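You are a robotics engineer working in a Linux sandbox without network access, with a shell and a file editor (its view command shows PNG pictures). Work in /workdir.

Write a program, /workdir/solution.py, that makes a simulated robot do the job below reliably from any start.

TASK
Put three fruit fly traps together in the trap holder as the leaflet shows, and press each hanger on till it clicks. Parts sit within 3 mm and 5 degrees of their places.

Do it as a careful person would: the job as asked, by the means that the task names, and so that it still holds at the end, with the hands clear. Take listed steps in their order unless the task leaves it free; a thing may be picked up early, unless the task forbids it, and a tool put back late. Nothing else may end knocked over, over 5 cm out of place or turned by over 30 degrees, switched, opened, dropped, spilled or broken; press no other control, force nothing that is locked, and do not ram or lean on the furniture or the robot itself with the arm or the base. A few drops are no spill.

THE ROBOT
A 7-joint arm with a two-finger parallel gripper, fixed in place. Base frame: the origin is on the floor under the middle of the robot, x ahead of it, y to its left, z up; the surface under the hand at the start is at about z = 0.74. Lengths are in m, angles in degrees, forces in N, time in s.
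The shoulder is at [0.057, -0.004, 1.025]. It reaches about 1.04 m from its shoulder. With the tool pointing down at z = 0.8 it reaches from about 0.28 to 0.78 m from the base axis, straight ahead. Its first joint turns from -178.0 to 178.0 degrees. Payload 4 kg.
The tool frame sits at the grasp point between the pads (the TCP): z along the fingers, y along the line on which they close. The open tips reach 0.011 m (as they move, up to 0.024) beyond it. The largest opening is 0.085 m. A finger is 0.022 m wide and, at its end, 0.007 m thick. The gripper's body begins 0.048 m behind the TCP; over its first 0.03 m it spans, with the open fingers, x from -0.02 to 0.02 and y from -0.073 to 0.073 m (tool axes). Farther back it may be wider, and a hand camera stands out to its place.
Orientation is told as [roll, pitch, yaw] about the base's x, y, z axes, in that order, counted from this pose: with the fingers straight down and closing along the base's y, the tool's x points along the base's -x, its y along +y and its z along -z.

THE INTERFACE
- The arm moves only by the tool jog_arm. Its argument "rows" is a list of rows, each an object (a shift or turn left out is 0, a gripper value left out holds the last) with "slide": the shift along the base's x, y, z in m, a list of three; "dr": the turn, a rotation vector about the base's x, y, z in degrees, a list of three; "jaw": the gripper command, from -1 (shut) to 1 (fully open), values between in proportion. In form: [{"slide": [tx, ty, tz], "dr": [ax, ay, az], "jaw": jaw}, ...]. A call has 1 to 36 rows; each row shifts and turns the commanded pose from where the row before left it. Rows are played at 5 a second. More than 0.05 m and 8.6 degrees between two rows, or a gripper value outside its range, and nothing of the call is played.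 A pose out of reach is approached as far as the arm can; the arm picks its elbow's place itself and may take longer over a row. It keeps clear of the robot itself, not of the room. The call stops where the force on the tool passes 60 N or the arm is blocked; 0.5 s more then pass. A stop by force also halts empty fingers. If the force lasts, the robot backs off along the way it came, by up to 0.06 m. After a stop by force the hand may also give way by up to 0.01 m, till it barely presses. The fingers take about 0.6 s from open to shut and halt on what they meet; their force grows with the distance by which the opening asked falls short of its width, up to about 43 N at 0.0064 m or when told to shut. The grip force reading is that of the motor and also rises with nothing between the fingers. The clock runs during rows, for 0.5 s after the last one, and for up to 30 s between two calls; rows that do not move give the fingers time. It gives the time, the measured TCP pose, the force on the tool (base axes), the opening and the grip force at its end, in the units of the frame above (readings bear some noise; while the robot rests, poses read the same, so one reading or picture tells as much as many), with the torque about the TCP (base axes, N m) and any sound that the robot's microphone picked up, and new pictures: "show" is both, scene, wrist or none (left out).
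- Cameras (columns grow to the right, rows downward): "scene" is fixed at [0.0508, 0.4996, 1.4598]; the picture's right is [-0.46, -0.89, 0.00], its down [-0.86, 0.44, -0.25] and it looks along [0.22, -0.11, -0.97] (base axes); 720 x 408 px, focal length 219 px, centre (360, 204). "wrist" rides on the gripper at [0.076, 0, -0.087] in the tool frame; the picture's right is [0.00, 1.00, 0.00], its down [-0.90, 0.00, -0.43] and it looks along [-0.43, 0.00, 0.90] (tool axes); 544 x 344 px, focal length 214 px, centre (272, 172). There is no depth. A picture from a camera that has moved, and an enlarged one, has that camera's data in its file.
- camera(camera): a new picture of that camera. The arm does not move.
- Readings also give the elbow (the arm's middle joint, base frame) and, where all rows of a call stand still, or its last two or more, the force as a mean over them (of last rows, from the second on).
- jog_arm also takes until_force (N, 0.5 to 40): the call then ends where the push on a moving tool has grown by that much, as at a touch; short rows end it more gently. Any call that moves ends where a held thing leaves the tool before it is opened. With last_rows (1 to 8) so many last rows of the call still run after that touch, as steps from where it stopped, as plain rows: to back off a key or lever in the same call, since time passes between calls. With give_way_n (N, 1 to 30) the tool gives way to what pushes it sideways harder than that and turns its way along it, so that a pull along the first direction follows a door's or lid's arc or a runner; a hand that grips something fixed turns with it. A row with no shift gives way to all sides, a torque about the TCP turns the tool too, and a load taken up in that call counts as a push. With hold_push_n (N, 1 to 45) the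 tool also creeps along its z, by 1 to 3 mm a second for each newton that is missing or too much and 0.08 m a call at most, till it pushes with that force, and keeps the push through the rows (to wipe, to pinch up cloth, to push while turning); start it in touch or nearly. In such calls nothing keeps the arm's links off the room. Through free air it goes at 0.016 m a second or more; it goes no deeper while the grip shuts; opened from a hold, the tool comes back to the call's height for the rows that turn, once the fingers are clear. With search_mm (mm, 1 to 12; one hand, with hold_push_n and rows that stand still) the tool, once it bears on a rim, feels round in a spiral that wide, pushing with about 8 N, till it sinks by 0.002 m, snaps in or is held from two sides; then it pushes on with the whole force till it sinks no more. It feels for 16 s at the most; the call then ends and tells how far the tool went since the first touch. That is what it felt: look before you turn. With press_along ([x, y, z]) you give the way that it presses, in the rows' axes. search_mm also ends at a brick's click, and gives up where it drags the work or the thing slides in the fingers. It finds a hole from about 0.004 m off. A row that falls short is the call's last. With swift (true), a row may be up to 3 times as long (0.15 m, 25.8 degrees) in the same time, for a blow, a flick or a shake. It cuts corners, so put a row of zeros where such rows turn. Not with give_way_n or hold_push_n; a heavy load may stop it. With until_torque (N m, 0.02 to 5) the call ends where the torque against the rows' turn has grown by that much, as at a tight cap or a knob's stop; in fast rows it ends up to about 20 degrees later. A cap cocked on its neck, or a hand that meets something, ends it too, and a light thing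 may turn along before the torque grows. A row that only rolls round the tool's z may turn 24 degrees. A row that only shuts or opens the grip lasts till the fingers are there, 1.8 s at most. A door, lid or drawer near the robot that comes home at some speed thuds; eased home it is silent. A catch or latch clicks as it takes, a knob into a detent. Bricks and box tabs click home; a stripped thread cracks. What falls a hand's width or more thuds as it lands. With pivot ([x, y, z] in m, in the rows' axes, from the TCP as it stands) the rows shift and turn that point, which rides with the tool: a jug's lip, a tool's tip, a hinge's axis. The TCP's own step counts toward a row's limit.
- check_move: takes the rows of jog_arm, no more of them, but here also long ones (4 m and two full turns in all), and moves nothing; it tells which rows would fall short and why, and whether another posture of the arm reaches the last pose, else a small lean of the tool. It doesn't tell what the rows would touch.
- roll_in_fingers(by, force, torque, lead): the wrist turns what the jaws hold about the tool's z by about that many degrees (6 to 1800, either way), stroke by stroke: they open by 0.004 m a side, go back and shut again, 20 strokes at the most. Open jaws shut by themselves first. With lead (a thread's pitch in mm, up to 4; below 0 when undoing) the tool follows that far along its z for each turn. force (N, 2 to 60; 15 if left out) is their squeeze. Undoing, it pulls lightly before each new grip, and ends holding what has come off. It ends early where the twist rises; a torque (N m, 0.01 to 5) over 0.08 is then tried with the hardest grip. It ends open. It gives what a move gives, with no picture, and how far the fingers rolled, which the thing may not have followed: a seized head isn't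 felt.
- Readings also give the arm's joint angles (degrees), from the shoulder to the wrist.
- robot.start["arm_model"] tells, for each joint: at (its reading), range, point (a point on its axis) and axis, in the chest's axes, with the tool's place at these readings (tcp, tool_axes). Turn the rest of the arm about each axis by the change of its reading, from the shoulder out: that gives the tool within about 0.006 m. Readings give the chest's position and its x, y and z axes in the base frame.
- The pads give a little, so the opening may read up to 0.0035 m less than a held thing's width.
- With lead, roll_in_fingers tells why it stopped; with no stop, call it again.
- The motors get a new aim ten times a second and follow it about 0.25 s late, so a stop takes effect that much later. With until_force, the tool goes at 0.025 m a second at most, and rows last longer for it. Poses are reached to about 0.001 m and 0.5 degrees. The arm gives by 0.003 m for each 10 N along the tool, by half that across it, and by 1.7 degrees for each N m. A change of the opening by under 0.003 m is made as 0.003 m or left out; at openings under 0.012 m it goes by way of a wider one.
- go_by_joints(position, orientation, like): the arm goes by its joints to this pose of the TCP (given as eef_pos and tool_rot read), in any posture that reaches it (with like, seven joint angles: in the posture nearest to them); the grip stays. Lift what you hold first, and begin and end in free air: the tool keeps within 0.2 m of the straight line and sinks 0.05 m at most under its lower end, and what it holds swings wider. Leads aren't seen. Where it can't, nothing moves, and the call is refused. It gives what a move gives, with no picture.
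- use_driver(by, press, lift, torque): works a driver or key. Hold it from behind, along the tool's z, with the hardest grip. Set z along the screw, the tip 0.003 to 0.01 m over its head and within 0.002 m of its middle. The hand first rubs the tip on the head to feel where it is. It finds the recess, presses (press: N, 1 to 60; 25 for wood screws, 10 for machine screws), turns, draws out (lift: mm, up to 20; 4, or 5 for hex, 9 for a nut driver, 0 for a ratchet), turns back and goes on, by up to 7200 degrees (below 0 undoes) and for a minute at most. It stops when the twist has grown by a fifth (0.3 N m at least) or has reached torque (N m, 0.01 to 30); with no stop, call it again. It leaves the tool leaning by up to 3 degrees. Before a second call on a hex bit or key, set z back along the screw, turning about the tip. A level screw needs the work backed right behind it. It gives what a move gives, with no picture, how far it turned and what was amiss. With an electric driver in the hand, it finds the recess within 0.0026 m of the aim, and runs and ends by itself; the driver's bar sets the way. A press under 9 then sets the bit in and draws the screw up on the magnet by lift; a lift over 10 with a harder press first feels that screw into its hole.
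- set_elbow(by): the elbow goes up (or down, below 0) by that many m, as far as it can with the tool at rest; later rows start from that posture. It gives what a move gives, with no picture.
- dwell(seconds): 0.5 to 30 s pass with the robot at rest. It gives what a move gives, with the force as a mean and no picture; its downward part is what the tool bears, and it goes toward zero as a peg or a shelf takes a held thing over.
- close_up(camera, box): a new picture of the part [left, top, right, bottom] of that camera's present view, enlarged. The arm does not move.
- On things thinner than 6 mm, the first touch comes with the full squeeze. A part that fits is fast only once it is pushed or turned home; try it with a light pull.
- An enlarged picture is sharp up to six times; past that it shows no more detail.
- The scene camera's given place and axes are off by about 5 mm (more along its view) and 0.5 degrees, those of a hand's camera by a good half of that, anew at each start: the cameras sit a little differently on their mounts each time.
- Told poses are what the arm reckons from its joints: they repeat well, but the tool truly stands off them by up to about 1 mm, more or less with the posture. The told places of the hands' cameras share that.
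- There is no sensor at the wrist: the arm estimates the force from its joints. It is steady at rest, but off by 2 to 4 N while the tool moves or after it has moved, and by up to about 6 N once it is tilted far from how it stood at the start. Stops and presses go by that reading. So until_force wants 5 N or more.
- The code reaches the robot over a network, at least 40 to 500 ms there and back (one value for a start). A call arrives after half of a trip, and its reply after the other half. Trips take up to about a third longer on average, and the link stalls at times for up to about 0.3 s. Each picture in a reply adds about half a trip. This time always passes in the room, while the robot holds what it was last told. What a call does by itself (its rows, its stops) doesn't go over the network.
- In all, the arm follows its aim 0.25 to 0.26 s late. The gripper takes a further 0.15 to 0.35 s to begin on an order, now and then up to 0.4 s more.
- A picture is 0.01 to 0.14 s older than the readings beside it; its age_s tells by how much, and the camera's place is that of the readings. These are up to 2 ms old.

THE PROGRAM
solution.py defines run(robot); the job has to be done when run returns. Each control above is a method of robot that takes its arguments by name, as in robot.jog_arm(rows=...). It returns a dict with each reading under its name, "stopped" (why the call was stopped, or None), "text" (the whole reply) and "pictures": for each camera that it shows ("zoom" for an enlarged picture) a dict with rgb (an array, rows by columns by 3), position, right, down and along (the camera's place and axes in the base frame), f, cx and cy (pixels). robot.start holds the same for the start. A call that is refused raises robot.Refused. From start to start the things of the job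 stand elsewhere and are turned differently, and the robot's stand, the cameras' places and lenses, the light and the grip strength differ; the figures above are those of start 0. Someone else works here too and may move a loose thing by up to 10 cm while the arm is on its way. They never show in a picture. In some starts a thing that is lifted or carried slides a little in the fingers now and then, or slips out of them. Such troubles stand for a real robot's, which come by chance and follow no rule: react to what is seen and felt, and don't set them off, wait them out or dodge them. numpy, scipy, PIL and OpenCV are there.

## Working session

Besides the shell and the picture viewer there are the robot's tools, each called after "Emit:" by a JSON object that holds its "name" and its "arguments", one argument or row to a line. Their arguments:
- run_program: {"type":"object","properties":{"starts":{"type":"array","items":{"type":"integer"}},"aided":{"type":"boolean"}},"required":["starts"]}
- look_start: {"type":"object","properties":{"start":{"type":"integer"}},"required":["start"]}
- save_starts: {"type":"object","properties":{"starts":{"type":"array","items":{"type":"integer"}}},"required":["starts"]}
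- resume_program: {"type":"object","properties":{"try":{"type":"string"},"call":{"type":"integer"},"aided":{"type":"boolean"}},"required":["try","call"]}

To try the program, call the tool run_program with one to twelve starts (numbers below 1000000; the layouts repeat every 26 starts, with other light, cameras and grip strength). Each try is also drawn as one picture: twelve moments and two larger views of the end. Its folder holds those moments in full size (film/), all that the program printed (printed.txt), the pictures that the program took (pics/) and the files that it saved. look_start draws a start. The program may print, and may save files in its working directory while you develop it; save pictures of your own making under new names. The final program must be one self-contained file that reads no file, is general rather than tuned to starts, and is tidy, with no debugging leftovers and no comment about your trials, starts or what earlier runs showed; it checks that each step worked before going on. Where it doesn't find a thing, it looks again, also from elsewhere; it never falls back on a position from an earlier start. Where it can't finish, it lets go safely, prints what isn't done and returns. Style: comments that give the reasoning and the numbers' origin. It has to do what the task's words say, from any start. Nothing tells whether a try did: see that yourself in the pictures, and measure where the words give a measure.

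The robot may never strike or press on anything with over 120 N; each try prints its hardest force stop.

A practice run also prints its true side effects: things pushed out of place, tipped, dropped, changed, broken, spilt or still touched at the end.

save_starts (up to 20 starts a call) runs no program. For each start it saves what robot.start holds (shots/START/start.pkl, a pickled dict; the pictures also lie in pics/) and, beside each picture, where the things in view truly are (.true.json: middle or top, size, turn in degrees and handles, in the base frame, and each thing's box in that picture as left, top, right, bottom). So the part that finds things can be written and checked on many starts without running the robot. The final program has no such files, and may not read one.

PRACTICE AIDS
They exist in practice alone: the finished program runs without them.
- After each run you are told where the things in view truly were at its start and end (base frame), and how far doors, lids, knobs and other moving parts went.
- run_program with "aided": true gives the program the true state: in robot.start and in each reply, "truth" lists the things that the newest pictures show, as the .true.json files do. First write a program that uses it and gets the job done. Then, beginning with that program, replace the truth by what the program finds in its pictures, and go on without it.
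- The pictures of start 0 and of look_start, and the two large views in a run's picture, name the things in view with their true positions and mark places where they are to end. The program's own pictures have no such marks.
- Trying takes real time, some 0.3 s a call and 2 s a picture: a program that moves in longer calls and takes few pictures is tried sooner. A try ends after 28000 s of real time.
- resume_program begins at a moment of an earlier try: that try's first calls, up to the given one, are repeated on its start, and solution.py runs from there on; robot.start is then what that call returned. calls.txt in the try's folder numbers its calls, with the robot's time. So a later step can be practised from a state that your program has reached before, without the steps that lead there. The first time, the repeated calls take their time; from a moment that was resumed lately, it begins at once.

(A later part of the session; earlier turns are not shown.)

```bash
cd /workdir && ls runs | tail -15 && cat runs/031_start141/log.txt | cut -c1-220 | tail -120
```

```text
029_start6
029_start7
030_start37
031_start130
031_start131
031_start132
031_start133
031_start134
031_start135
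031_start136
031_start137
031_start138
031_start139
031_start140
031_start141
[279]   v38 identify cage q0.84 at[-6.6 12.7] err[0.3 0.3 0.7] tilt 0.0/0
[279]   confirm cage True moved[-0.8 -0.8  0.2] err[0.3 0.3 0.7] tilt 0.0/0
[279] #148 grip cage at[-6.6 12.7  1.2] tilt0 c0.83 b0 p10 tw0 pl14 h9.5 i0 take(sw21 l10 r0) leave(sw97 l10) to[12.5  0.1  6.3] tilt0
[289]   route z0.86 r0.73>0.73>0.69>0.69 z0.93 cpu0.4
[294]   v39 gauge cage found [0.95, 0.95] moved[-0.5  0.  -0.1] 0.4deg o41.6 g24.7 err[ 0.2 -0.1 -0.1] tilt 0.3/0
[294]   v40 stem found 0.99 moved[ 0.1 -0.3  0. ] err[-0.2 -0.3 -0.5] tilt 0.0/0
[294]   v40 stem found 0.97 moved[ 0.1  0.1 -0. ] err[-0.3 -0.4 -0.5] tilt 0.0/0
[307]   v41 admit cage found 0.91 moved[-0.1  0.1  1. ] err[0.1 0.3 1.5] tilt 0.0/0
[315]   v42 identify plug q0.89 at[-12.7 -20.1] err[ 0.3 -0.2 -0. ] tilt 0.0/0
[315]   confirm plug True moved[ 0.1 -0.1 -0. ] err[ 0.3 -0.2 -0.1] tilt 0.0/0
[315] #166 grip plug at[-12.7 -20.1   1.6] tilt0 c0.41 b0 p0 tw0 pl14 h16.5 i0 take(sw51 l0 r0) leave(sw44 l0) to[-12.5   0.1   6.7] tilt0
[324]   route z0.80 r0.43>0.43>0.47>0.52 z0.94 cpu0.1
[327]   v43 gauge plug found [0.94, 0.93] moved[-0.5  0.  -0.3] 0.2deg o32.9 g25.1 err[-0.3 -0.2  0.4] tilt 0.2/0
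[327]   v44 stem found 0.97 moved[0.7 0.2 0. ] err[ 0.3 -0.2  0.5] tilt 0.0/0
[327]   v44 stem found 0.99 moved[-0.3  0.2 -0. ] err[ 0.3 -0.2  0.5] tilt 0.0/0
[340]   v45 admit plug found 0.85 moved[-0.3  0.5  0.5] err[-0.1  0.3  0.5] tilt 0.0/0
[344]   v46 identify plug q0.88 at[-22.8 -12.1] err[-0.3 -0.  -0. ] tilt 0.0/0
[344]   confirm plug True moved[ 0.4 -1.1 -0. ] err[-0.3 -0.  -0. ] tilt 0.0/0
[344] #183 grip plug at[-22.8 -12.1   1.6] tilt0 c0.40 b0 p0 tw0 pl14 h16.5 i0 take(sw45 l0 r0) leave(sw40 l0) to[-0.   0.1  6.7] tilt0
[353]   route z0.80 r0.55>0.47>0.47>0.49 z0.94 cpu0.1
[358]   v47 gauge plug found [0.94, 0.93] moved[-0.7  0.  -0.2] 0.2deg o32.5 g25.2 err[-0.2 -0.2 -0.2] tilt 0.2/0
[358]   v48 stem found 0.94 moved[0.7 0.1 0. ] err[-0.1  0.2  0.5] tilt 0.0/0
[358]   v48 stem found 0.94 moved[0.2 0.2 0. ] err[-0.1  0.2  0.5] tilt 0.0/0
[371]   v49 admit plug found 0.83 moved[-0.1  0.4  0.2] err[-0.2  0.1  0.2] tilt 0.0/0
[375]   v50 identify plug q0.88 at[9.6 9.8] err[-0.3 -0.  -0. ] tilt 0.0/0
[375]   confirm plug True moved[ 0.1 -0.9 -0. ] err[-0.3 -0.  -0. ] tilt 0.0/0
[375] #200 grip plug at[9.6 9.8 1.6] tilt0 c0.72 b0 p0 tw0 pl14 h16.5 i0 take(sw34 l0 r0) leave(sw97 l0) to[12.6  0.   6.7] tilt0
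[385]   route z0.86 r0.70>0.70>0.68>0.68 z0.94 cpu0.3
[390]   v51 gauge plug found [0.95, 0.94] moved[-0.5  0.  -0.3] 0.2deg o32.5 g24.9 err[ 0.5 -0.6 -0.3] tilt 0.3/0
[390]   v52 stem found 0.99 moved[-0.6 -0.  -0. ] err[ 0.1 -0.4  0.5] tilt 0.0/0
[390]   v52 stem found 0.99 moved[-0.2 -0.  -0. ] err[ 0.1 -0.4  0.5] tilt 0.0/0
[402]   v53 admit plug found 0.85 moved[-0.3  0.2  0.4] err[-0.2  0.4  0.4] tilt 0.0/0
[409]   v54 identify dome q0.60 at[27.4  0.7] err[-0.2 -0.3  0.5] tilt 0.0/0
[409]   confirm dome True moved[-0.5 -0.4  0. ] err[-0.2 -0.3  0.5] tilt 0.0/0
[409] #218 grip dome at[27.4  0.7  2.9] tilt0 c0.31 b0 p0 tw0 pl14 h62.5 i0 take(sw51 l0 r0) leave(sw44 l0) to[-12.4   0.1   5.1] tilt0
[420]   route z0.89 r0.65>0.47>0.47>0.52 z0.98 cpu0.3
[426]   v55 gauge dome found [0.72, 0.74] moved[-0.5 -0.2 -0.3] 0.3deg o24.8 g24.8 err[-0.4 -0.1  0.5] tilt 0.2/0
[426]   v56 stem found 0.96 moved[ 0. -0.  0.] err[ 0.3 -0.2  0.5] tilt 0.0/0
[426]   v56 stem found 0.96 moved[ 0. -0.  0.] err[ 0.3 -0.2  0.5] tilt 0.0/0
[440]   v57 admit dome found 0.69 moved[-0.2 -0.   0.1] err[0.1 0.2 0.6] tilt 0.0/0
[445]   v58 identify dome q0.60 at[ 35.4 -20.4] err[ 0.5 -0.   0.3] tilt 0.0/0
[445]   confirm dome True moved[ 1.   0.2 -0.2] err[ 0.5 -0.   0.3] tilt 0.0/0
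[445] #235 grip dome at[ 35.4 -20.4   2.9] tilt0 c0.30 b0 p0 tw0 pl14 h62.5 i0 take(sw38 l0 r0) leave(sw40 l0) to[0.  0.2 5.1] tilt0
[456]   route z0.87 r0.50>0.50>0.49>0.49 z0.98 cpu0.1
[461]   v59 gauge dome found [0.7, 0.7] moved[-0.8 -0.2 -0.8] 0.4deg o24.8 g24.1 err[-0.3 -0.3 -0. ] tilt 0.2/0
[461]   v60 stem found 0.99 moved[-0.  0.  0.] err[-0.1  0.2  0.5] tilt 0.0/0
[461]   v60 stem found 0.99 moved[-0.  0.  0.] err[-0.1  0.2  0.5] tilt 0.0/0
[474]   v61 admit dome found 0.65 moved[-0.  -0.1  0.2] err[-0.2  0.7  0.7] tilt 0.0/0
[480]   v62 identify dome q0.63 at[48.8 -5.8] err[ 0.  -0.1  0.4] tilt 0.0/0
[480]   confirm dome True moved[-1.1  0.1 -0.1] err[ 0.  -0.1  0.4] tilt 0.0/0
[480] #252 grip dome at[48.8 -5.8  2.9] tilt0 c0.55 b0 p10 tw0 pl14 h62.5 i0 take(sw39 l10 r0) leave(sw37 l10) to[12.5 -0.   5.1] tilt0
[490]   route z0.87 r0.70>0.62>0.50>0.50 z0.99 cpu0.3
[496]   v63 gauge dome found [0.64, 0.69] moved[-0.2 -0.4 -0.6] 0.3deg o24.5 g25.0 err[-0.   0.4  0.9] tilt 0.5/0
[496]   v64 stem found 1.00 moved[0.1 0.3 0. ] err[ 0.2 -0.   0.5] tilt 0.0/0
[496]   v64 stem found 1.00 moved[-0.3 -0.2 -0. ] err[ 0.3 -0.   0.5] tilt 0.0/0
[509]   v65 admit dome found 0.67 moved[ 0.  -0.4  0.2] err[-0.2  0.1  0.7] tilt 0.0/0
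[523]   v66 identify hanger q0.82 at[ 25.5 -12.7] err[ 0.2 -0.8  0.4] tilt 90.0/90 yaw 168.0/-99.0
[523]   confirm hanger True moved[-0.1 -0.3 -0.1] err[ 0.2 -0.8  0.4] tilt 89.9/90 yaw -172.4/-99.0
[523] #271 grip hanger at[ 25.5 -12.7   1.1] tilt90 c1.60 b0 p-40 tw0 pl14 h6.5 i2 take(sw61 l50 r0) leave(sw78 l-40) to[ 38.  -12.    0.4] tilt0
[534]   route z0.79 r0.51>0.51>0.58>0.58 z0.81 cpu0.0
[540]   v67 gauge hanger found [0.93, 0.56] moved[-0.9 -0.1  0.7] 0.7deg o22.7 g25.4 err[-0.2 -1.2  0.1] tilt 0.7/0 yaw -89.5/89.0
[551]   v68 identify hanger q0.81 at[ 38.  -11.9] err[-0.1  0.3  0.4] tilt 0.0/0 yaw 89.5/89.0
[551]   confirm hanger True moved[ 0.3  0.5 -0.1] err[-0.1  0.3  0.4] tilt 0.0/0 yaw -90.4/89.0
[551] #286 grip hanger at[ 38.  -11.9   1. ] tilt0 c0.51 b0 p0 tw0 pl14 h2.5 i0 take(sw79 l0 r0) leave(sw74 l0) to[-12.4   0.1  13. ] tilt0
[562]   route z0.81 r0.58>0.47>0.47>0.52 z0.92 cpu0.3
[562]   #292 n31 stop=stopped in row 23: the held thing left the tool; the command at[-10.7 -15.2   7.2] F[-2.1  0.8 -0.5] o0.0 
[568] PRINT Looking again, since a free move ended early: stopped in row 23: the held thing left the tool; the commanded pose is now the measured one.
[568] #292 free_hand holding False o0.0
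[569] #293 survey
[610]   v75 identify hanger q0.72 at[-10.2 -10. ] err[-0.1  0.4 -0.6] tilt 90.0/90 yaw -149.6/30.0
[614]   v76 identify hanger q0.65 at[-11.1  -6.2] err[-0.4  0.5  0.4] tilt 90.4/90 yaw -114.8/-116.0
[614] #317 surveyed; missing []
[652]   v77 identify hanger q0.74 at[ 1.1 11.9] err[ 0.3 -0.3  0.4] tilt 89.9/90 yaw 1.4/-88.0
[652]   confirm hanger True moved[-0.6 -0.8 -0. ] err[ 0.3 -0.3  0.4] tilt 90.2/90 yaw 7.1/-88.0
[652] #321 grip hanger at[ 1.1 11.9  1.1] tilt90 c1.23 b0 p-90 tw0 pl14 h4.5 i2 take(sw44 l0 r-15) leave(sw23 l0) to[30.  -1.   1.1] tilt90
[666]   route z0.88 r0.72>0.72>0.64>0.64 z0.81 cpu0.3
[672]   v78 gauge hanger found [0.83, 0.64] moved[-0.5 -0.   0. ] 0.3deg o22.4 g24.3 err[-0.7 -0.3 -0.9] tilt 90.2/90 yaw 134.3/-45.0
[716]   v79 identify hanger q0.74 at[30.1 -1.9] err[ 0.4  0.  -0.7] tilt 90.0/90 yaw -45.8/-46.0
[716]   confirm hanger True moved[ 1.9 -0.3 -0.1] err[ 0.3  0.  -0.6] tilt 90.0/90 yaw 134.1/-46.0
[716] #336 grip hanger at[30.1 -1.9  1.1] tilt90 c1.60 b0 p-40 tw0 pl14 h6.5 i2 take(sw23 l50 r0) leave(sw80 l-40) to[ 40.  -12.    0.4] tilt0
[728]   route z0.79 r0.62>0.62>0.60>0.60 z0.81 cpu0.0
[735]   v80 gauge hanger found [0.77, 0.59] moved[-0.4  0.1  0.1] 0.1deg o22.7 g25.3 err[-0.4 -0.7  0.4] tilt 0.1/0 yaw -103.0/73.0
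[746]   v81 identify hanger q0.84 at[ 39.9 -12. ] err[ 0.4 -0.5  0.4] tilt 0.0/0 yaw 75.0/75.0
[746]   confirm hanger True moved[-0.4  0.8 -0.1] err[ 0.3 -0.5  0.4] tilt 0.0/0 yaw -104.9/75.0
[746] #351 grip hanger at[ 39.9 -12.    1. ] tilt0 c0.50 b0 p0 tw0 pl14 h2.5 i0 take(sw66 l0 r0) leave(sw74 l0) to[-12.4   0.1  13. ] tilt0
[757]   route z0.79 r0.59>0.47>0.47>0.52 z0.92 cpu0.2
[766]   v82 gauge hanger found [0.96, 0.97] moved[-1.1 -0.   0.1] 0.0deg o22.7 g24.7 err[ 0.5 -1.2 -0.1] tilt 0.2/0 yaw -45.5/134.0
[766]   v83 stem found 0.97 moved[-0.1  0.8 -0. ] err[0.1 0.5 0.5] tilt 0.0/0
[766]   v83 stem found 0.97 moved[0.4 0.3 0. ] err[0.1 0.5 0.5] tilt 0.0/0
[766]   v84 EYE before -45.5 err[ 1.1 -0.3  0.2] tilt 0.2/0 yaw -45.9/134.0
[779]   #372 n2 stop=None at[-12.5   0.2  15.6] F[-3.1 -2.6 16. ] o22.7 snap
[782]   pressed: clicked True sank 3.9 F-0.7
[786]   v85 admit hanger found 0.94 moved[ 0.4 -0.2 -0.6] err[ 0.  -0.7 -0.1] tilt 0.0/0 yaw -45.0/135.0
[786]   v86 EYE before -45.0 err[ 0.  -0.7 -0.1] tilt 0.0/0 yaw -45.2/135.0
[824]   v87 identify hanger q0.67 at[-10.2 -10. ] err[-0.4  0.5 -0.5] tilt 90.0/90 yaw -150.1/30.0
[824]   confirm hanger True moved[-0.5 -0.1 -0. ] err[-0.4  0.5 -0.6] tilt 90.0/90 yaw -150.7/30.0
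[824] #381 grip hanger at[-10.2 -10.    1.1] tilt90 c1.31 b0 p90 tw-90 pl14 h17.5 i4 take(sw-33 l15 r0) leave(sw11 l-15) to[-25.3 -11.3   1.1] tilt90
[838]   route z0.79 r0.51>0.51>0.54>0.57 z0.81 cpu0.1
[842]   v88 gauge hanger found [0.78, 0.8] moved[-0.7 -0.6  0.3] 2.0deg o33.6 g24.7 err[-0.4 -0.7  0.3] tilt 89.3/89 yaw -89.6/89.0
[887]   v89 identify hanger q0.74 at[-25.7 -12.2] err[ 0.3  0.2 -0.6] tilt 90.1/90 yaw -91.0/88.0
[887]   confirm hanger True moved[ 0.7 -3.3 -0.1] err[ 0.3  0.2 -0.6] tilt 90.1/90 yaw -91.0/88.0
[887] #396 grip hanger at[-25.7 -12.2   1.1] tilt90 c1.67 b0 p50 tw0 pl14 h7.5 i2 take(sw99 l-40 r0) leave(sw52 l50) to[-34.  -12.    0.4] tilt0
[898]   route z0.79 r0.56>0.56>0.60>0.60 z0.81 cpu0.0
[906]   v90 gauge hanger found [0.5, 0.75] moved[ 4.9  0.  -8.8] 9.8deg o22.7 g24.5 err[ 3.4 -2.9  8.4] tilt 9.9/0 yaw 153.5/-15.0
[920]   v91 identify hanger q0.80 at[-33.8 -11.8] err[-0.2  0.   0.4] tilt 0.0/0 yaw 163.6/-15.0
[920]   confirm hanger True moved[ 2.8 -0.4 -0.1] err[-0.2  0.   0.4] tilt 0.0/0 yaw 163.6/-15.0
[920] #412 grip hanger at[-33.8 -11.8   1. ] tilt0 c0.54 b0 p0 tw0 pl14 h2.5 i0 take(sw80 l0 r0) leave(sw85 l0) to[ 0.   0.2 13. ] tilt0
[931]   route z0.79 r0.61>0.47>0.47>0.49 z0.92 cpu0.2
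[939]   v92 gauge hanger found [0.95, 0.94] moved[-0.9 -0.   0.2] 0.0deg o22.7 g24.3 err[ 0.4 -0.3 -0.8] tilt 0.2/0 yaw 136.1/-43.0
[939]   v93 stem found 0.99 moved[0.2 0.  0. ] err[0.  0.2 0.5] tilt 0.0/0
[939]   v93 stem found 0.99 moved[0.2 0.  0. ] err[0.  0.2 0.5] tilt 0.0/0
[939]   v94 EYE before 136.2 err[ 0.6 -0.6 -0.3] tilt 0.2/0 yaw 136.6/-43.0
[952]   #432 n2 stop=None at[-0.1  0.3 15.7] F[-3.1 -3.  16.8] o22.7 snap
[954]   pressed: clicked True sank 3.2 F0.5
[958]   v95 admit hanger found 0.96 moved[ 0.4 -0.  -0.6] err[ 0.9 -0.3 -0.1] tilt 0.0/0 yaw -44.4/-45.0
[958]   v96 EYE before -44.4 err[ 0.9 -0.3 -0.1] tilt 0.0/0 yaw -45.0/-45.0
[958] PRINT Leaving a step undone, since the hand cannot get at a hanger.
[958] #437 free_hand holding False o37.1
[994] PRINT Trap 3 is not done: it lacks its hanger.
[994] end real 2682 cpu 383
```

```bash
cd /workdir && wc -l src/*.py && cat src/h_job.py
```

```text
   160 src/a_geom.py
   185 src/b_shapes.py
   169 src/c_view.py
   294 src/d_find.py
   161 src/e_arm.py
   425 src/f_plan.py
   285 src/g_eyes.py
   434 src/h_job.py
  2113 total


# ---------------------------------------------------------------- the job

class Job:
    TOUCH = 7.0                 # N; the force reading wanders by up to 4 N while the arm moves
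    PRESS = 35.0                # N; push fits take up to 30 N
    AWKWARD = 1.2               # the cost of a pick-up with about 5 mm of room round the fingers
    # The task allows 3 mm and 5 degrees, and the camera measures to about 1 mm and 1.5 degrees.
    OFF_CENTRE, OFF_LINE = 2 * MM, 3.0
    TRIES, PATIENCE = 6, 16     # mishaps after which a step, and the whole job, is given up

    def __init__(self, robot):
        self.arm = Arm(robot)
        self.eyes = Eyes(robot, self.arm)
        self.held = None                # a Thing whose frame is in the hand's axes
        self.plan = None                # the plan by which it was taken
        self.upset = False              # a mishap has happened since the last look round
        self.mishaps = 0
        self.clicked = [False] * 3      # for each ring, whether its hanger has clicked

    @property
    def scene(self):
        return self.eyes.scene

    def do(self):
        self.persist(self.eyes.explore)
        for shape in ORDER if self.scene else ():
            self.persist(self.make_room, shape)
            for ring in range(3):
                self.persist(self.build, shape, ring)

    def finish(self):
        """Empties the hand, takes it clear of the work and tells what is not done."""
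        with contextlib.suppress(Mishap):
            self.free_hand()
        with contextlib.suppress(Mishap):
            self.eyes.travel(self.arm.polar(0.45, self.arm.azimuth(self.arm.aim.tcp), Eyes.HIGH, 0))
        self.report()

    def persist(self, step, *arguments):
        """Does a step; after a mishap it frees the hand, looks round and tries anew."""
        for _ in range(min(self.TRIES, self.PATIENCE - self.mishaps)):
            try:
                if self.upset and self.scene:
                    self.free_hand()
                    self.eyes.survey()
                self.upset = False
                return step(*arguments)
            except (Mishap, self.arm.robot.Refused) as mishap:
                print(f'Looking again, since {mishap}.')
                self.upset, self.mishaps = True, self.mishaps + 1
            except Failure as failure:
                print(f'Leaving a step undone, since {failure}.')
                return

    def build(self, shape, ring):
        """One step of the leaflet on one trap.  The last step ends with mending what is still wrong."""
        self.add(shape, ring)
        for _ in range(4):
            if self.scene.due(ring) or not self.fault(ring):
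                break
            if self.clicked[ring]:
                self.straighten(ring)
            else:
                self.press_from_above(ring)

    def fault(self, ring):
        """What is wrong with a trap that has all its parts, or None."""
        holder, hanger = self.scene.holder, self.scene.traps[ring][-1].frame
        if not self.clicked[ring]:
            return 'its hanger has not clicked'
        if apart(hanger.origin, ring_frames(holder)[ring].origin) > self.OFF_CENTRE:
            return 'it stands off the middle of its ring'
        if abs(wrap(bearing(hanger.axes[:, 0]) - bearing(holder.axes[:, 0]), 180)) > self.OFF_LINE:
            return "its hanger's eye does not lie along the holder"
        return None

    def report(self):
        faults = []
        for ring in range(3):
            lacking = ORDER[len(self.scene.traps[ring]) if self.scene else 0:]
            fault = 'it lacks its ' + ', '.join(shape.name for shape in lacking) if lacking else self.fault(ring)
            if fault:
                faults.append(f'Trap {ring + 1} is not done: {fault}.')
        print('\n'.join(faults) or 'All three traps are together, and each hanger has clicked.')

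    # -------- choosing

    def plan_seat(self, thing, ring):
        """A plan that takes a part straight into a trap, or None."""
        scene, shape = self.scene, thing.shape
        if not thing.upright:
            return None
        if shape is HANGER:     # the hand keeps its angle to the eye, which is best measured edge on
            choices = [((spin, spin + 180),) * 2 for spin in (0, 45, 135, 90)]
        else:                   # the camera faces the stem, or looks along the holder, as the part comes up to it
            side = 0 if shape is BOWL else scene.side(thing.middle)
            choices = [(ALL_ROUND, tuple(spin for spin in ALL_ROUND if side * level(spin)[1] < 0.01))]
        trap = tuple(scene.traps[ring])
        seat, cloud = scene.seat(shape, ring).shifted(SLIDE.get(shape, 0) * UP), scene.cloud((thing,) + trap)
        plans = (scene.plan(shape, Site(thing.frame, taking), [Site(seat, leaving, trap)], cloud)
                 for taking, leaving in choices)
        return next(filter(None, plans), None)

    def plan_stand(self, thing, spots, cloud):
        targets = [self.scene.spot(Frame(spot + STAND_GAP.get(thing.shape, 0) * UP, np.eye(3))) for spot in spots]
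        return self.scene.plan(thing.shape, Site(thing.level), targets, cloud)

    def plan_table(self, thing):
        """A plan that puts a part on a free spot: upright, or else lying so that it can be stood up from there."""
        scene, shape = self.scene, thing.shape
        spots, cloud = scene.free_spots(thing), scene.cloud([thing])
        plan = self.plan_stand(thing, spots, cloud)
        if plan or thing.upright:
            return plan
        later, anyhow = scene.future(thing), []
        for spot in spots:
            lying = [scene.spot(resting_frame(shape, spot, shape.rests[1], heading)) for heading in range(0, 360, 45)]
            chances = {site: self.plan_stand(Thing(shape, site.frame), [spot], later) for site in lying}
            handy = sorted(filter(chances.get, lying), key=lambda site: chances[site].cost)[:3]
            if plan := scene.plan(shape, Site(thing.level), handy, cloud):
                return plan
            anyhow += lying
        return scene.plan(shape, Site(thing.level), anyhow, cloud)

    @staticmethod
    def handiest(things, planner):
        """The part for which the planner has the best plan, or None."""
        plans = [(planner(thing), thing) for thing in things]
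        plans = [(round(plan.target.frame.tilt), plan.cost, k) for k, (plan, _) in enumerate(plans) if plan]
        return things[min(plans)[2]] if plans else None

    def in_the_way(self, things):
        """The loose part near these that is the easiest to move off, or None."""
        neighbours = [other for other in self.scene.loose
                      if other not in things and any(apart(other.middle, thing.middle) < 0.13 for thing in things)]
        return self.handiest(neighbours, self.plan_table)

    def make_room(self, next_shape):
        """Moves the parts of later steps that the hand could hardly get at once the traps have grown."""
        scene = self.scene
        for thing in [thing for thing in scene.loose if ORDER.index(thing.shape) > ORDER.index(next_shape)]:
            # Its loose neighbours do not count, since those can still be moved then.
            later = scene.ease(thing, scene.future(thing, scene.loose))
            if later > self.AWKWARD and later > scene.ease(thing, scene.cloud(scene.loose)) + 0.2:
                if not self.plan_table(thing) and (neighbour := self.in_the_way([thing])):
                    self.shift(neighbour)
                if self.plan_table(thing):
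                    self.shift(thing)

    def add(self, shape, ring):
        """Puts the handiest part of a kind into a trap, after standing it up or clearing the way if need be."""
        scene, to_seat = self.scene, functools.partial(self.plan_seat, ring=ring)
        for _ in range(8):
            if scene.due(ring) is not shape:
                return
            things = [thing for thing in scene.loose if thing.shape is shape]
            if not things:
                raise (Mishap if shape in self.eyes.sought() else Failure)(f'no further {shape.name} was found')
            things = [thing for thing in things if scene.blocks(thing, ring)] or things
            if thing := self.handiest(things, to_seat):
                if self.take(thing, to_seat):
                    return self.fit(ring)
                continue
            thing = self.handiest(things, self.plan_table) or self.in_the_way(things)
            if not thing:
                raise Failure(f'the hand cannot get at a {shape.name}')
            self.shift(thing)
        raise Failure(f'no {shape.name} would stand ready')

    # -------- handling

    def shift(self, thing):
        if self.take(thing, self.plan_table):
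            self.set_down(self.plan.leave, self.plan.target.frame)

    @contextlib.contextmanager
    def attempt(self, pose):
        """If a move to or from this pose goes wrong, later plans prefer other ways."""
        try:
            yield
        except Mishap:
            self.scene.shunned.append(pose)
            raise

    def take(self, thing, planner):
        """Picks a part up after a look from just behind the grip; false if that look leaves the planner no way."""
        arm, shape = self.arm, thing.shape
        for looks in range(4):
            plan = planner(thing)
            if plan is None:
                return False
            arm.set_jaws(plan.hold.opening)
            ready = plan.take.backed(BACK)
            if looks and np.linalg.norm(ready.tcp - arm.aim.tcp) < 0.012 and \
                    abs(wrap(ready.heading - arm.aim.heading)) < 20:
                break
            with self.attempt(plan.take):
                self.eyes.travel(ready)
            if not self.eyes.confirm(thing):
                self.scene.loose.remove(thing)
                self.eyes.last_seen[shape] = thing.middle
                raise Mishap(f'the {shape.name} is no longer where it was')
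        self.scene.loose.remove(thing)
        self.grip(thing, plan)
        arm.move(plan.take.shifted(0.025 * UP), step=0.01)
        return True

    def grip(self, thing, plan):
        """Shuts the jaws on a part with their full force, from just behind the grip."""
        arm, shape, ready = self.arm, thing.shape, plan.take.backed(BACK)
        self.eyes.last_seen[shape] = thing.middle
        with self.attempt(plan.take):
            arm.move(ready)
            if arm.feel(plan.take, self.TOUCH):
                arm.move(ready)
                raise Mishap(f'the hand met something on its way to the {shape.name}')
            arm.set_jaws(0)
            if not plan.hold.spanned_by(arm.opening):
                arm.set_jaws(plan.hold.opening)
                arm.move(ready)
                raise Mishap(f'the jaws did not close on the {shape.name} as they should')
        in_hand = arm.pose.frame.inverse() @ thing.frame
        # The closing jaws have centred the part between them.
        off_centre = in_hand.out(plan.hold.height * UP)[1]
        self.held, self.plan = Thing(shape, in_hand.shifted([0, -off_centre, 0])), plan

    def holding(self):
        return self.held is not None and self.plan.hold.spanned_by(self.arm.opening)

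    def check_grip(self):
        if not self.holding():
            raise Mishap(f'the {self.held.shape.name} slipped in the fingers')

    def gauge(self):
        """Measures how the held part sits in the hand."""
        self.check_grip()
        if self.plan.hold.askew:        # it is only laid down again, which needs no measure
            return
        shape = self.held.shape
        view = self.eyes.close_look(shape, self.arm.pose.frame.out(self.held.middle))
        hand = view.tool
        spun = [(hand @ self.held.frame).spun(spin) for spin in spins(shape, 15)]
        expected = search([view], shape, spun, np.zeros((1, 3)), 1.5 * MM)[0]
        # Between flat pads it can slide along them and turn about the line on which they close.
        turned = [frame.turned(rotvec(angle * hand.axes[:, 1]), hand.origin)
                  for frame in spun for angle in np.radians(np.arange(-30, 31, 5))]
        slid = search([view], shape, turned, lattice(hand.axes.T[::2], 0.015, 1.5 * MM), 1.5 * MM)[0]
        freedom = 2, 0.5, 2, 0.7, 2, 6 if shape is HANGER else 0
        stayed, moved = (refine([view], shape, frame, hand.axes, freedom) for frame in (expected, slid))
        frame, found = moved if moved[1] > stayed[1] + 0.08 else stayed
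        if found < 0.3:
            raise Mishap(f'the {shape.name} does not sit in the hand as it should')
        self.held.frame = hand.inverse() @ frame

    def placing(self, target, align=False):
        """The hand's pose that brings the held part to a frame, with the least turning.

        align: a hanger's eye is also measured, and turned into the frame's xz plane.
        """
        part = self.arm.pose.frame @ self.held.frame
        if align:
            part = self.eyes.measure_eye(part)
            self.held.frame = self.arm.pose.frame.inverse() @ part
        axes = Rotation.align_vectors(target.axis, part.axis)[0].as_matrix() @ part.axes
        if align:
            axes = turn('z', wrap(bearing(target.axes[:, 0]) - bearing(axes[:, 0]), 180)) @ axes
        return Pose.of(Frame(target.origin, axes) @ self.held.frame.inverse())

    def let_go(self):
        if self.held:
            self.held = None
            self.arm.set_jaws(self.plan.hold.opening)

    def set_down(self, pose, target):
        """Puts the held part on the table at a frame, where the hand will have about this pose."""
        arm, shape = self.arm, self.held.shape
        self.eyes.travel(pose.shifted(0.04 * UP), self.held)
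        self.gauge()
        down = self.placing(target)
        down = down.shifted(max(0.0, MM - hand_height(down.frame, arm.opening)) * UP)
        arm.move(down.shifted(0.015 * UP))
        if arm.feel(down, self.TOUCH, 0.003) and arm.pose.tcp[2] > down.tcp[2] + 4 * MM:
            self.scene.shunned.append(pose)
            raise Mishap(f'the {shape.name} did not get down to the table')
        placed = Thing(shape, down.frame @ self.held.frame)
        if placed.upright:
            placed.frame = Frame(at_height(placed.frame.origin, TABLE), placed.frame.axes)
        self.scene.loose.append(placed)
        self.let_go()
        arm.move(arm.aim.backed(BACK), step=0.02)

    def free_hand(self):
        """Puts a part that is still in the jaws back where it came from, or else down where the hand is."""
        arm, plan = self.arm, self.plan
        if self.holding():
            with contextlib.suppress(Mishap):
                self.set_down(plan.take, plan.source.frame)
        if self.held and arm.opening > 2 * MM and not self.scene.over_stem(arm.pose.frame.out(self.held.frame.origin)):
            # It is not known how it sits, as when a hanger has slid till the jaws caught its eye.
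            # Over a stem it may have dropped onto that, and is not to be dragged off sideways.
            dangling = Thing(self.held.shape, self.held.frame.shifted([0, 0, 0.02]))
            with contextlib.suppress(Mishap):
                self.eyes.travel(plan.take.shifted(0.05 * UP), dangling)
            arm.feel(arm.aim.shifted(min(0.0, plan.take.tcp[2] - arm.aim.tcp[2]) * UP), self.TOUCH, 0.003)
        if self.held:
            self.eyes.last_seen[self.held.shape] = arm.pose.frame.out(self.held.middle)
            if arm.opening > 2 * MM:
                self.let_go()
            self.held = None
            arm.move(arm.aim.shifted(0.03 * UP), step=0.02)

    # -------- building

    def hovers(self, ready):
        """Poses from which to measure the held part, before it goes to the pose ready over its seat.

        Beside the holder a part that slips falls clear of the open trap, and best so far from it that
        the hand can get at it again.  Close to the stem the two are measured better against each other,
        which serves for further tries.
        """
        shape, scene = self.held.shape, self.scene
        if shape is BOWL:
            return [ready] * 3
        outward = scene.side(self.plan.source.frame.origin) * scene.holder.axes[:, 1]
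        beside = [ready.shifted((BOARD[1] + radius + MARGIN + 2 * MM) * outward)
                  for radius in (DOME.radius, shape.radius)]
        close = ready.shifted(-(shape.radius + 8 * MM) * level(ready.heading))
        return [pose for pose in beside if self.arm.strain(pose) < 0.9][:1] + [close] * 3

    def fit(self, ring):
        """Lowers the held part into its ring, or threads it onto the stem."""
        arm, shape, seat = self.arm, self.held.shape, self.plan.target.frame
        entry = (TABLE + RING.height if shape is BOWL else TABLE + BOARD[2] + BOWL.height) - seat.origin[2]
        clear = (entry + MARGIN + 2 * MM) * UP
        hovers = self.hovers(self.plan.leave.shifted(clear))
        for number, hover in enumerate(hovers, 1):
            self.eyes.travel(hover, self.held)
            self.gauge()
            if shape is not BOWL:
                bowl = self.scene.traps[ring][0]
                if not self.eyes.measure_stem(bowl) and number < len(hovers):
                    continue
                seat = Frame(at_height(bowl.frame.origin, seat.origin[2]), seat.axes)
            down = self.placing(seat, align=shape is HANGER)
            arm.move(down.shifted(clear), down.shifted((entry + 4 * MM) * UP))
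            self.check_grip()
            # An unclicked hanger stands 2 mm above its seat.
            if self.lower(down.shifted(3 * MM * UP) if shape is HANGER else down, down.shifted(clear)):
                break
        else:
            raise Mishap(f'the {shape.name} would not go down to its seat')
        if shape is HANGER and self.holding():
            self.press()
        self.leave_trap(shape, ring)

    def lower(self, down, back):
        """Feels the way down to a pose, the first 12 mm at half speed; if held up, it goes back and returns false.

        A part that slips here is left to find its seat: the jaws may have shut on the stem, and must not lift that.
        """
        arm = self.arm
        entered = down.shifted(max(0.0, arm.aim.tcp[2] - down.tcp[2] - 0.012) * UP)
        stopped = arm.feel(entered, self.TOUCH, 0.002) or arm.feel(down, self.TOUCH)
        if not stopped or arm.pose.tcp[2] < down.tcp[2] + 3 * MM or not self.holding():
            return True
        with contextlib.suppress(Mishap):
            arm.move(back)
        return not self.holding()

    def press(self):
        """Pushes down on a hanger till it clicks, by 8 mm at most.  The arm is springy: a step adds about 3 N."""
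        arm, start = self.arm, self.arm.pose.tcp[2]
        for _ in range(20):
            if arm.catch or arm.push > self.PRESS or arm.pose.tcp[2] < start - 8 * MM:
                break
            if arm.play([arm.aim.shifted(-2 * MM * UP)] * 2):
                break
        arm.play(arm.path(arm.aim, arm.pose, 0.005) + [arm.pose] * 2)     # takes the push off before the jaws open

    def leave_trap(self, shape, ring):
        """Lets go, rises till the tips are 2 cm above a finished trap, and checks the part's seat."""
        arm, scene = self.arm, self.scene
        del scene.traps[ring][ORDER.index(shape):]
        self.eyes.last_seen[shape] = middle = scene.seat(shape, ring).out(shape.middle)
        self.let_go()
        if arm.catch is not None:
            self.clicked[ring], arm.catch = arm.catch, None
        top = TABLE + BOARD[2] + SEAT[HANGER] + HANGER.height
        arm.move(arm.aim.shifted((top + 0.02 + tip_reach(arm.opening) - arm.aim.tcp[2]) * UP), step=0.02)
        if not self.eyes.admit(self.eyes.close_look(shape, middle), shape, ring):
            raise Mishap(f'the {shape.name} does not sit as it should')

    def press_from_above(self, ring):
        """Presses a hanger on by the top of its eye with the shut fingertips, which cannot slide on it."""
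        arm, hanger = self.arm, self.scene.traps[ring][-1].frame
        top = hanger.out((HANGER.height + 2 * MM) * UP)
        heading = arm.azimuth(top) + wrap(bearing(hanger.axes[:, 0]) - arm.azimuth(top), 180)
        upright = Pose(top, heading).backed(tip_reach(0)).frame
        for lean in (0, 10, 20):        # far out the fingers have to point away from the robot
            touch = Pose.of(upright.turned(rotvec(math.radians(lean) * level(arm.azimuth(top) - 90)), top))
            if arm.strain(touch.shifted(0.03 * UP)) < 0.9:
                break
        arm.set_jaws(0)
        self.eyes.travel(touch.shifted(0.025 * UP))
        arm.feel(touch, self.TOUCH, 0.003)
        self.press()
        self.leave_trap(HANGER, ring)

    def straighten(self, ring):
        """Centres and turns a trap by its clicked hanger, on which it hangs when that is lifted by 1 mm."""
        arm, scene, trap = self.arm, self.scene, self.scene.traps[ring]
        site = Site(trap[-1].frame, (0, 180), tuple(trap[:-1]))
        plan = scene.plan(HANGER, site, [site], scene.cloud(trap))
        if plan is None:
            raise Failure('the hand cannot get at a hanger on its trap')
        arm.set_jaws(plan.hold.opening)
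        self.eyes.travel(plan.take.backed(BACK))
        self.grip(trap[-1], plan)
        with contextlib.suppress(Mishap):       # come what may, the trap is let go of in its ring
            self.gauge()
            foot = at_height(ring_frames(scene.holder)[ring].origin, arm.pose.frame.out(self.held.frame.origin)[2])
            down = self.placing(Frame(foot, scene.holder.axes), align=True)
            arm.move(arm.aim.shifted(MM * UP), down.shifted(MM * UP), down)
        self.leave_trap(HANGER, ring)


def run(robot):
    job = Job(robot)
    try:
        job.do()
    finally:
        job.finish()
```

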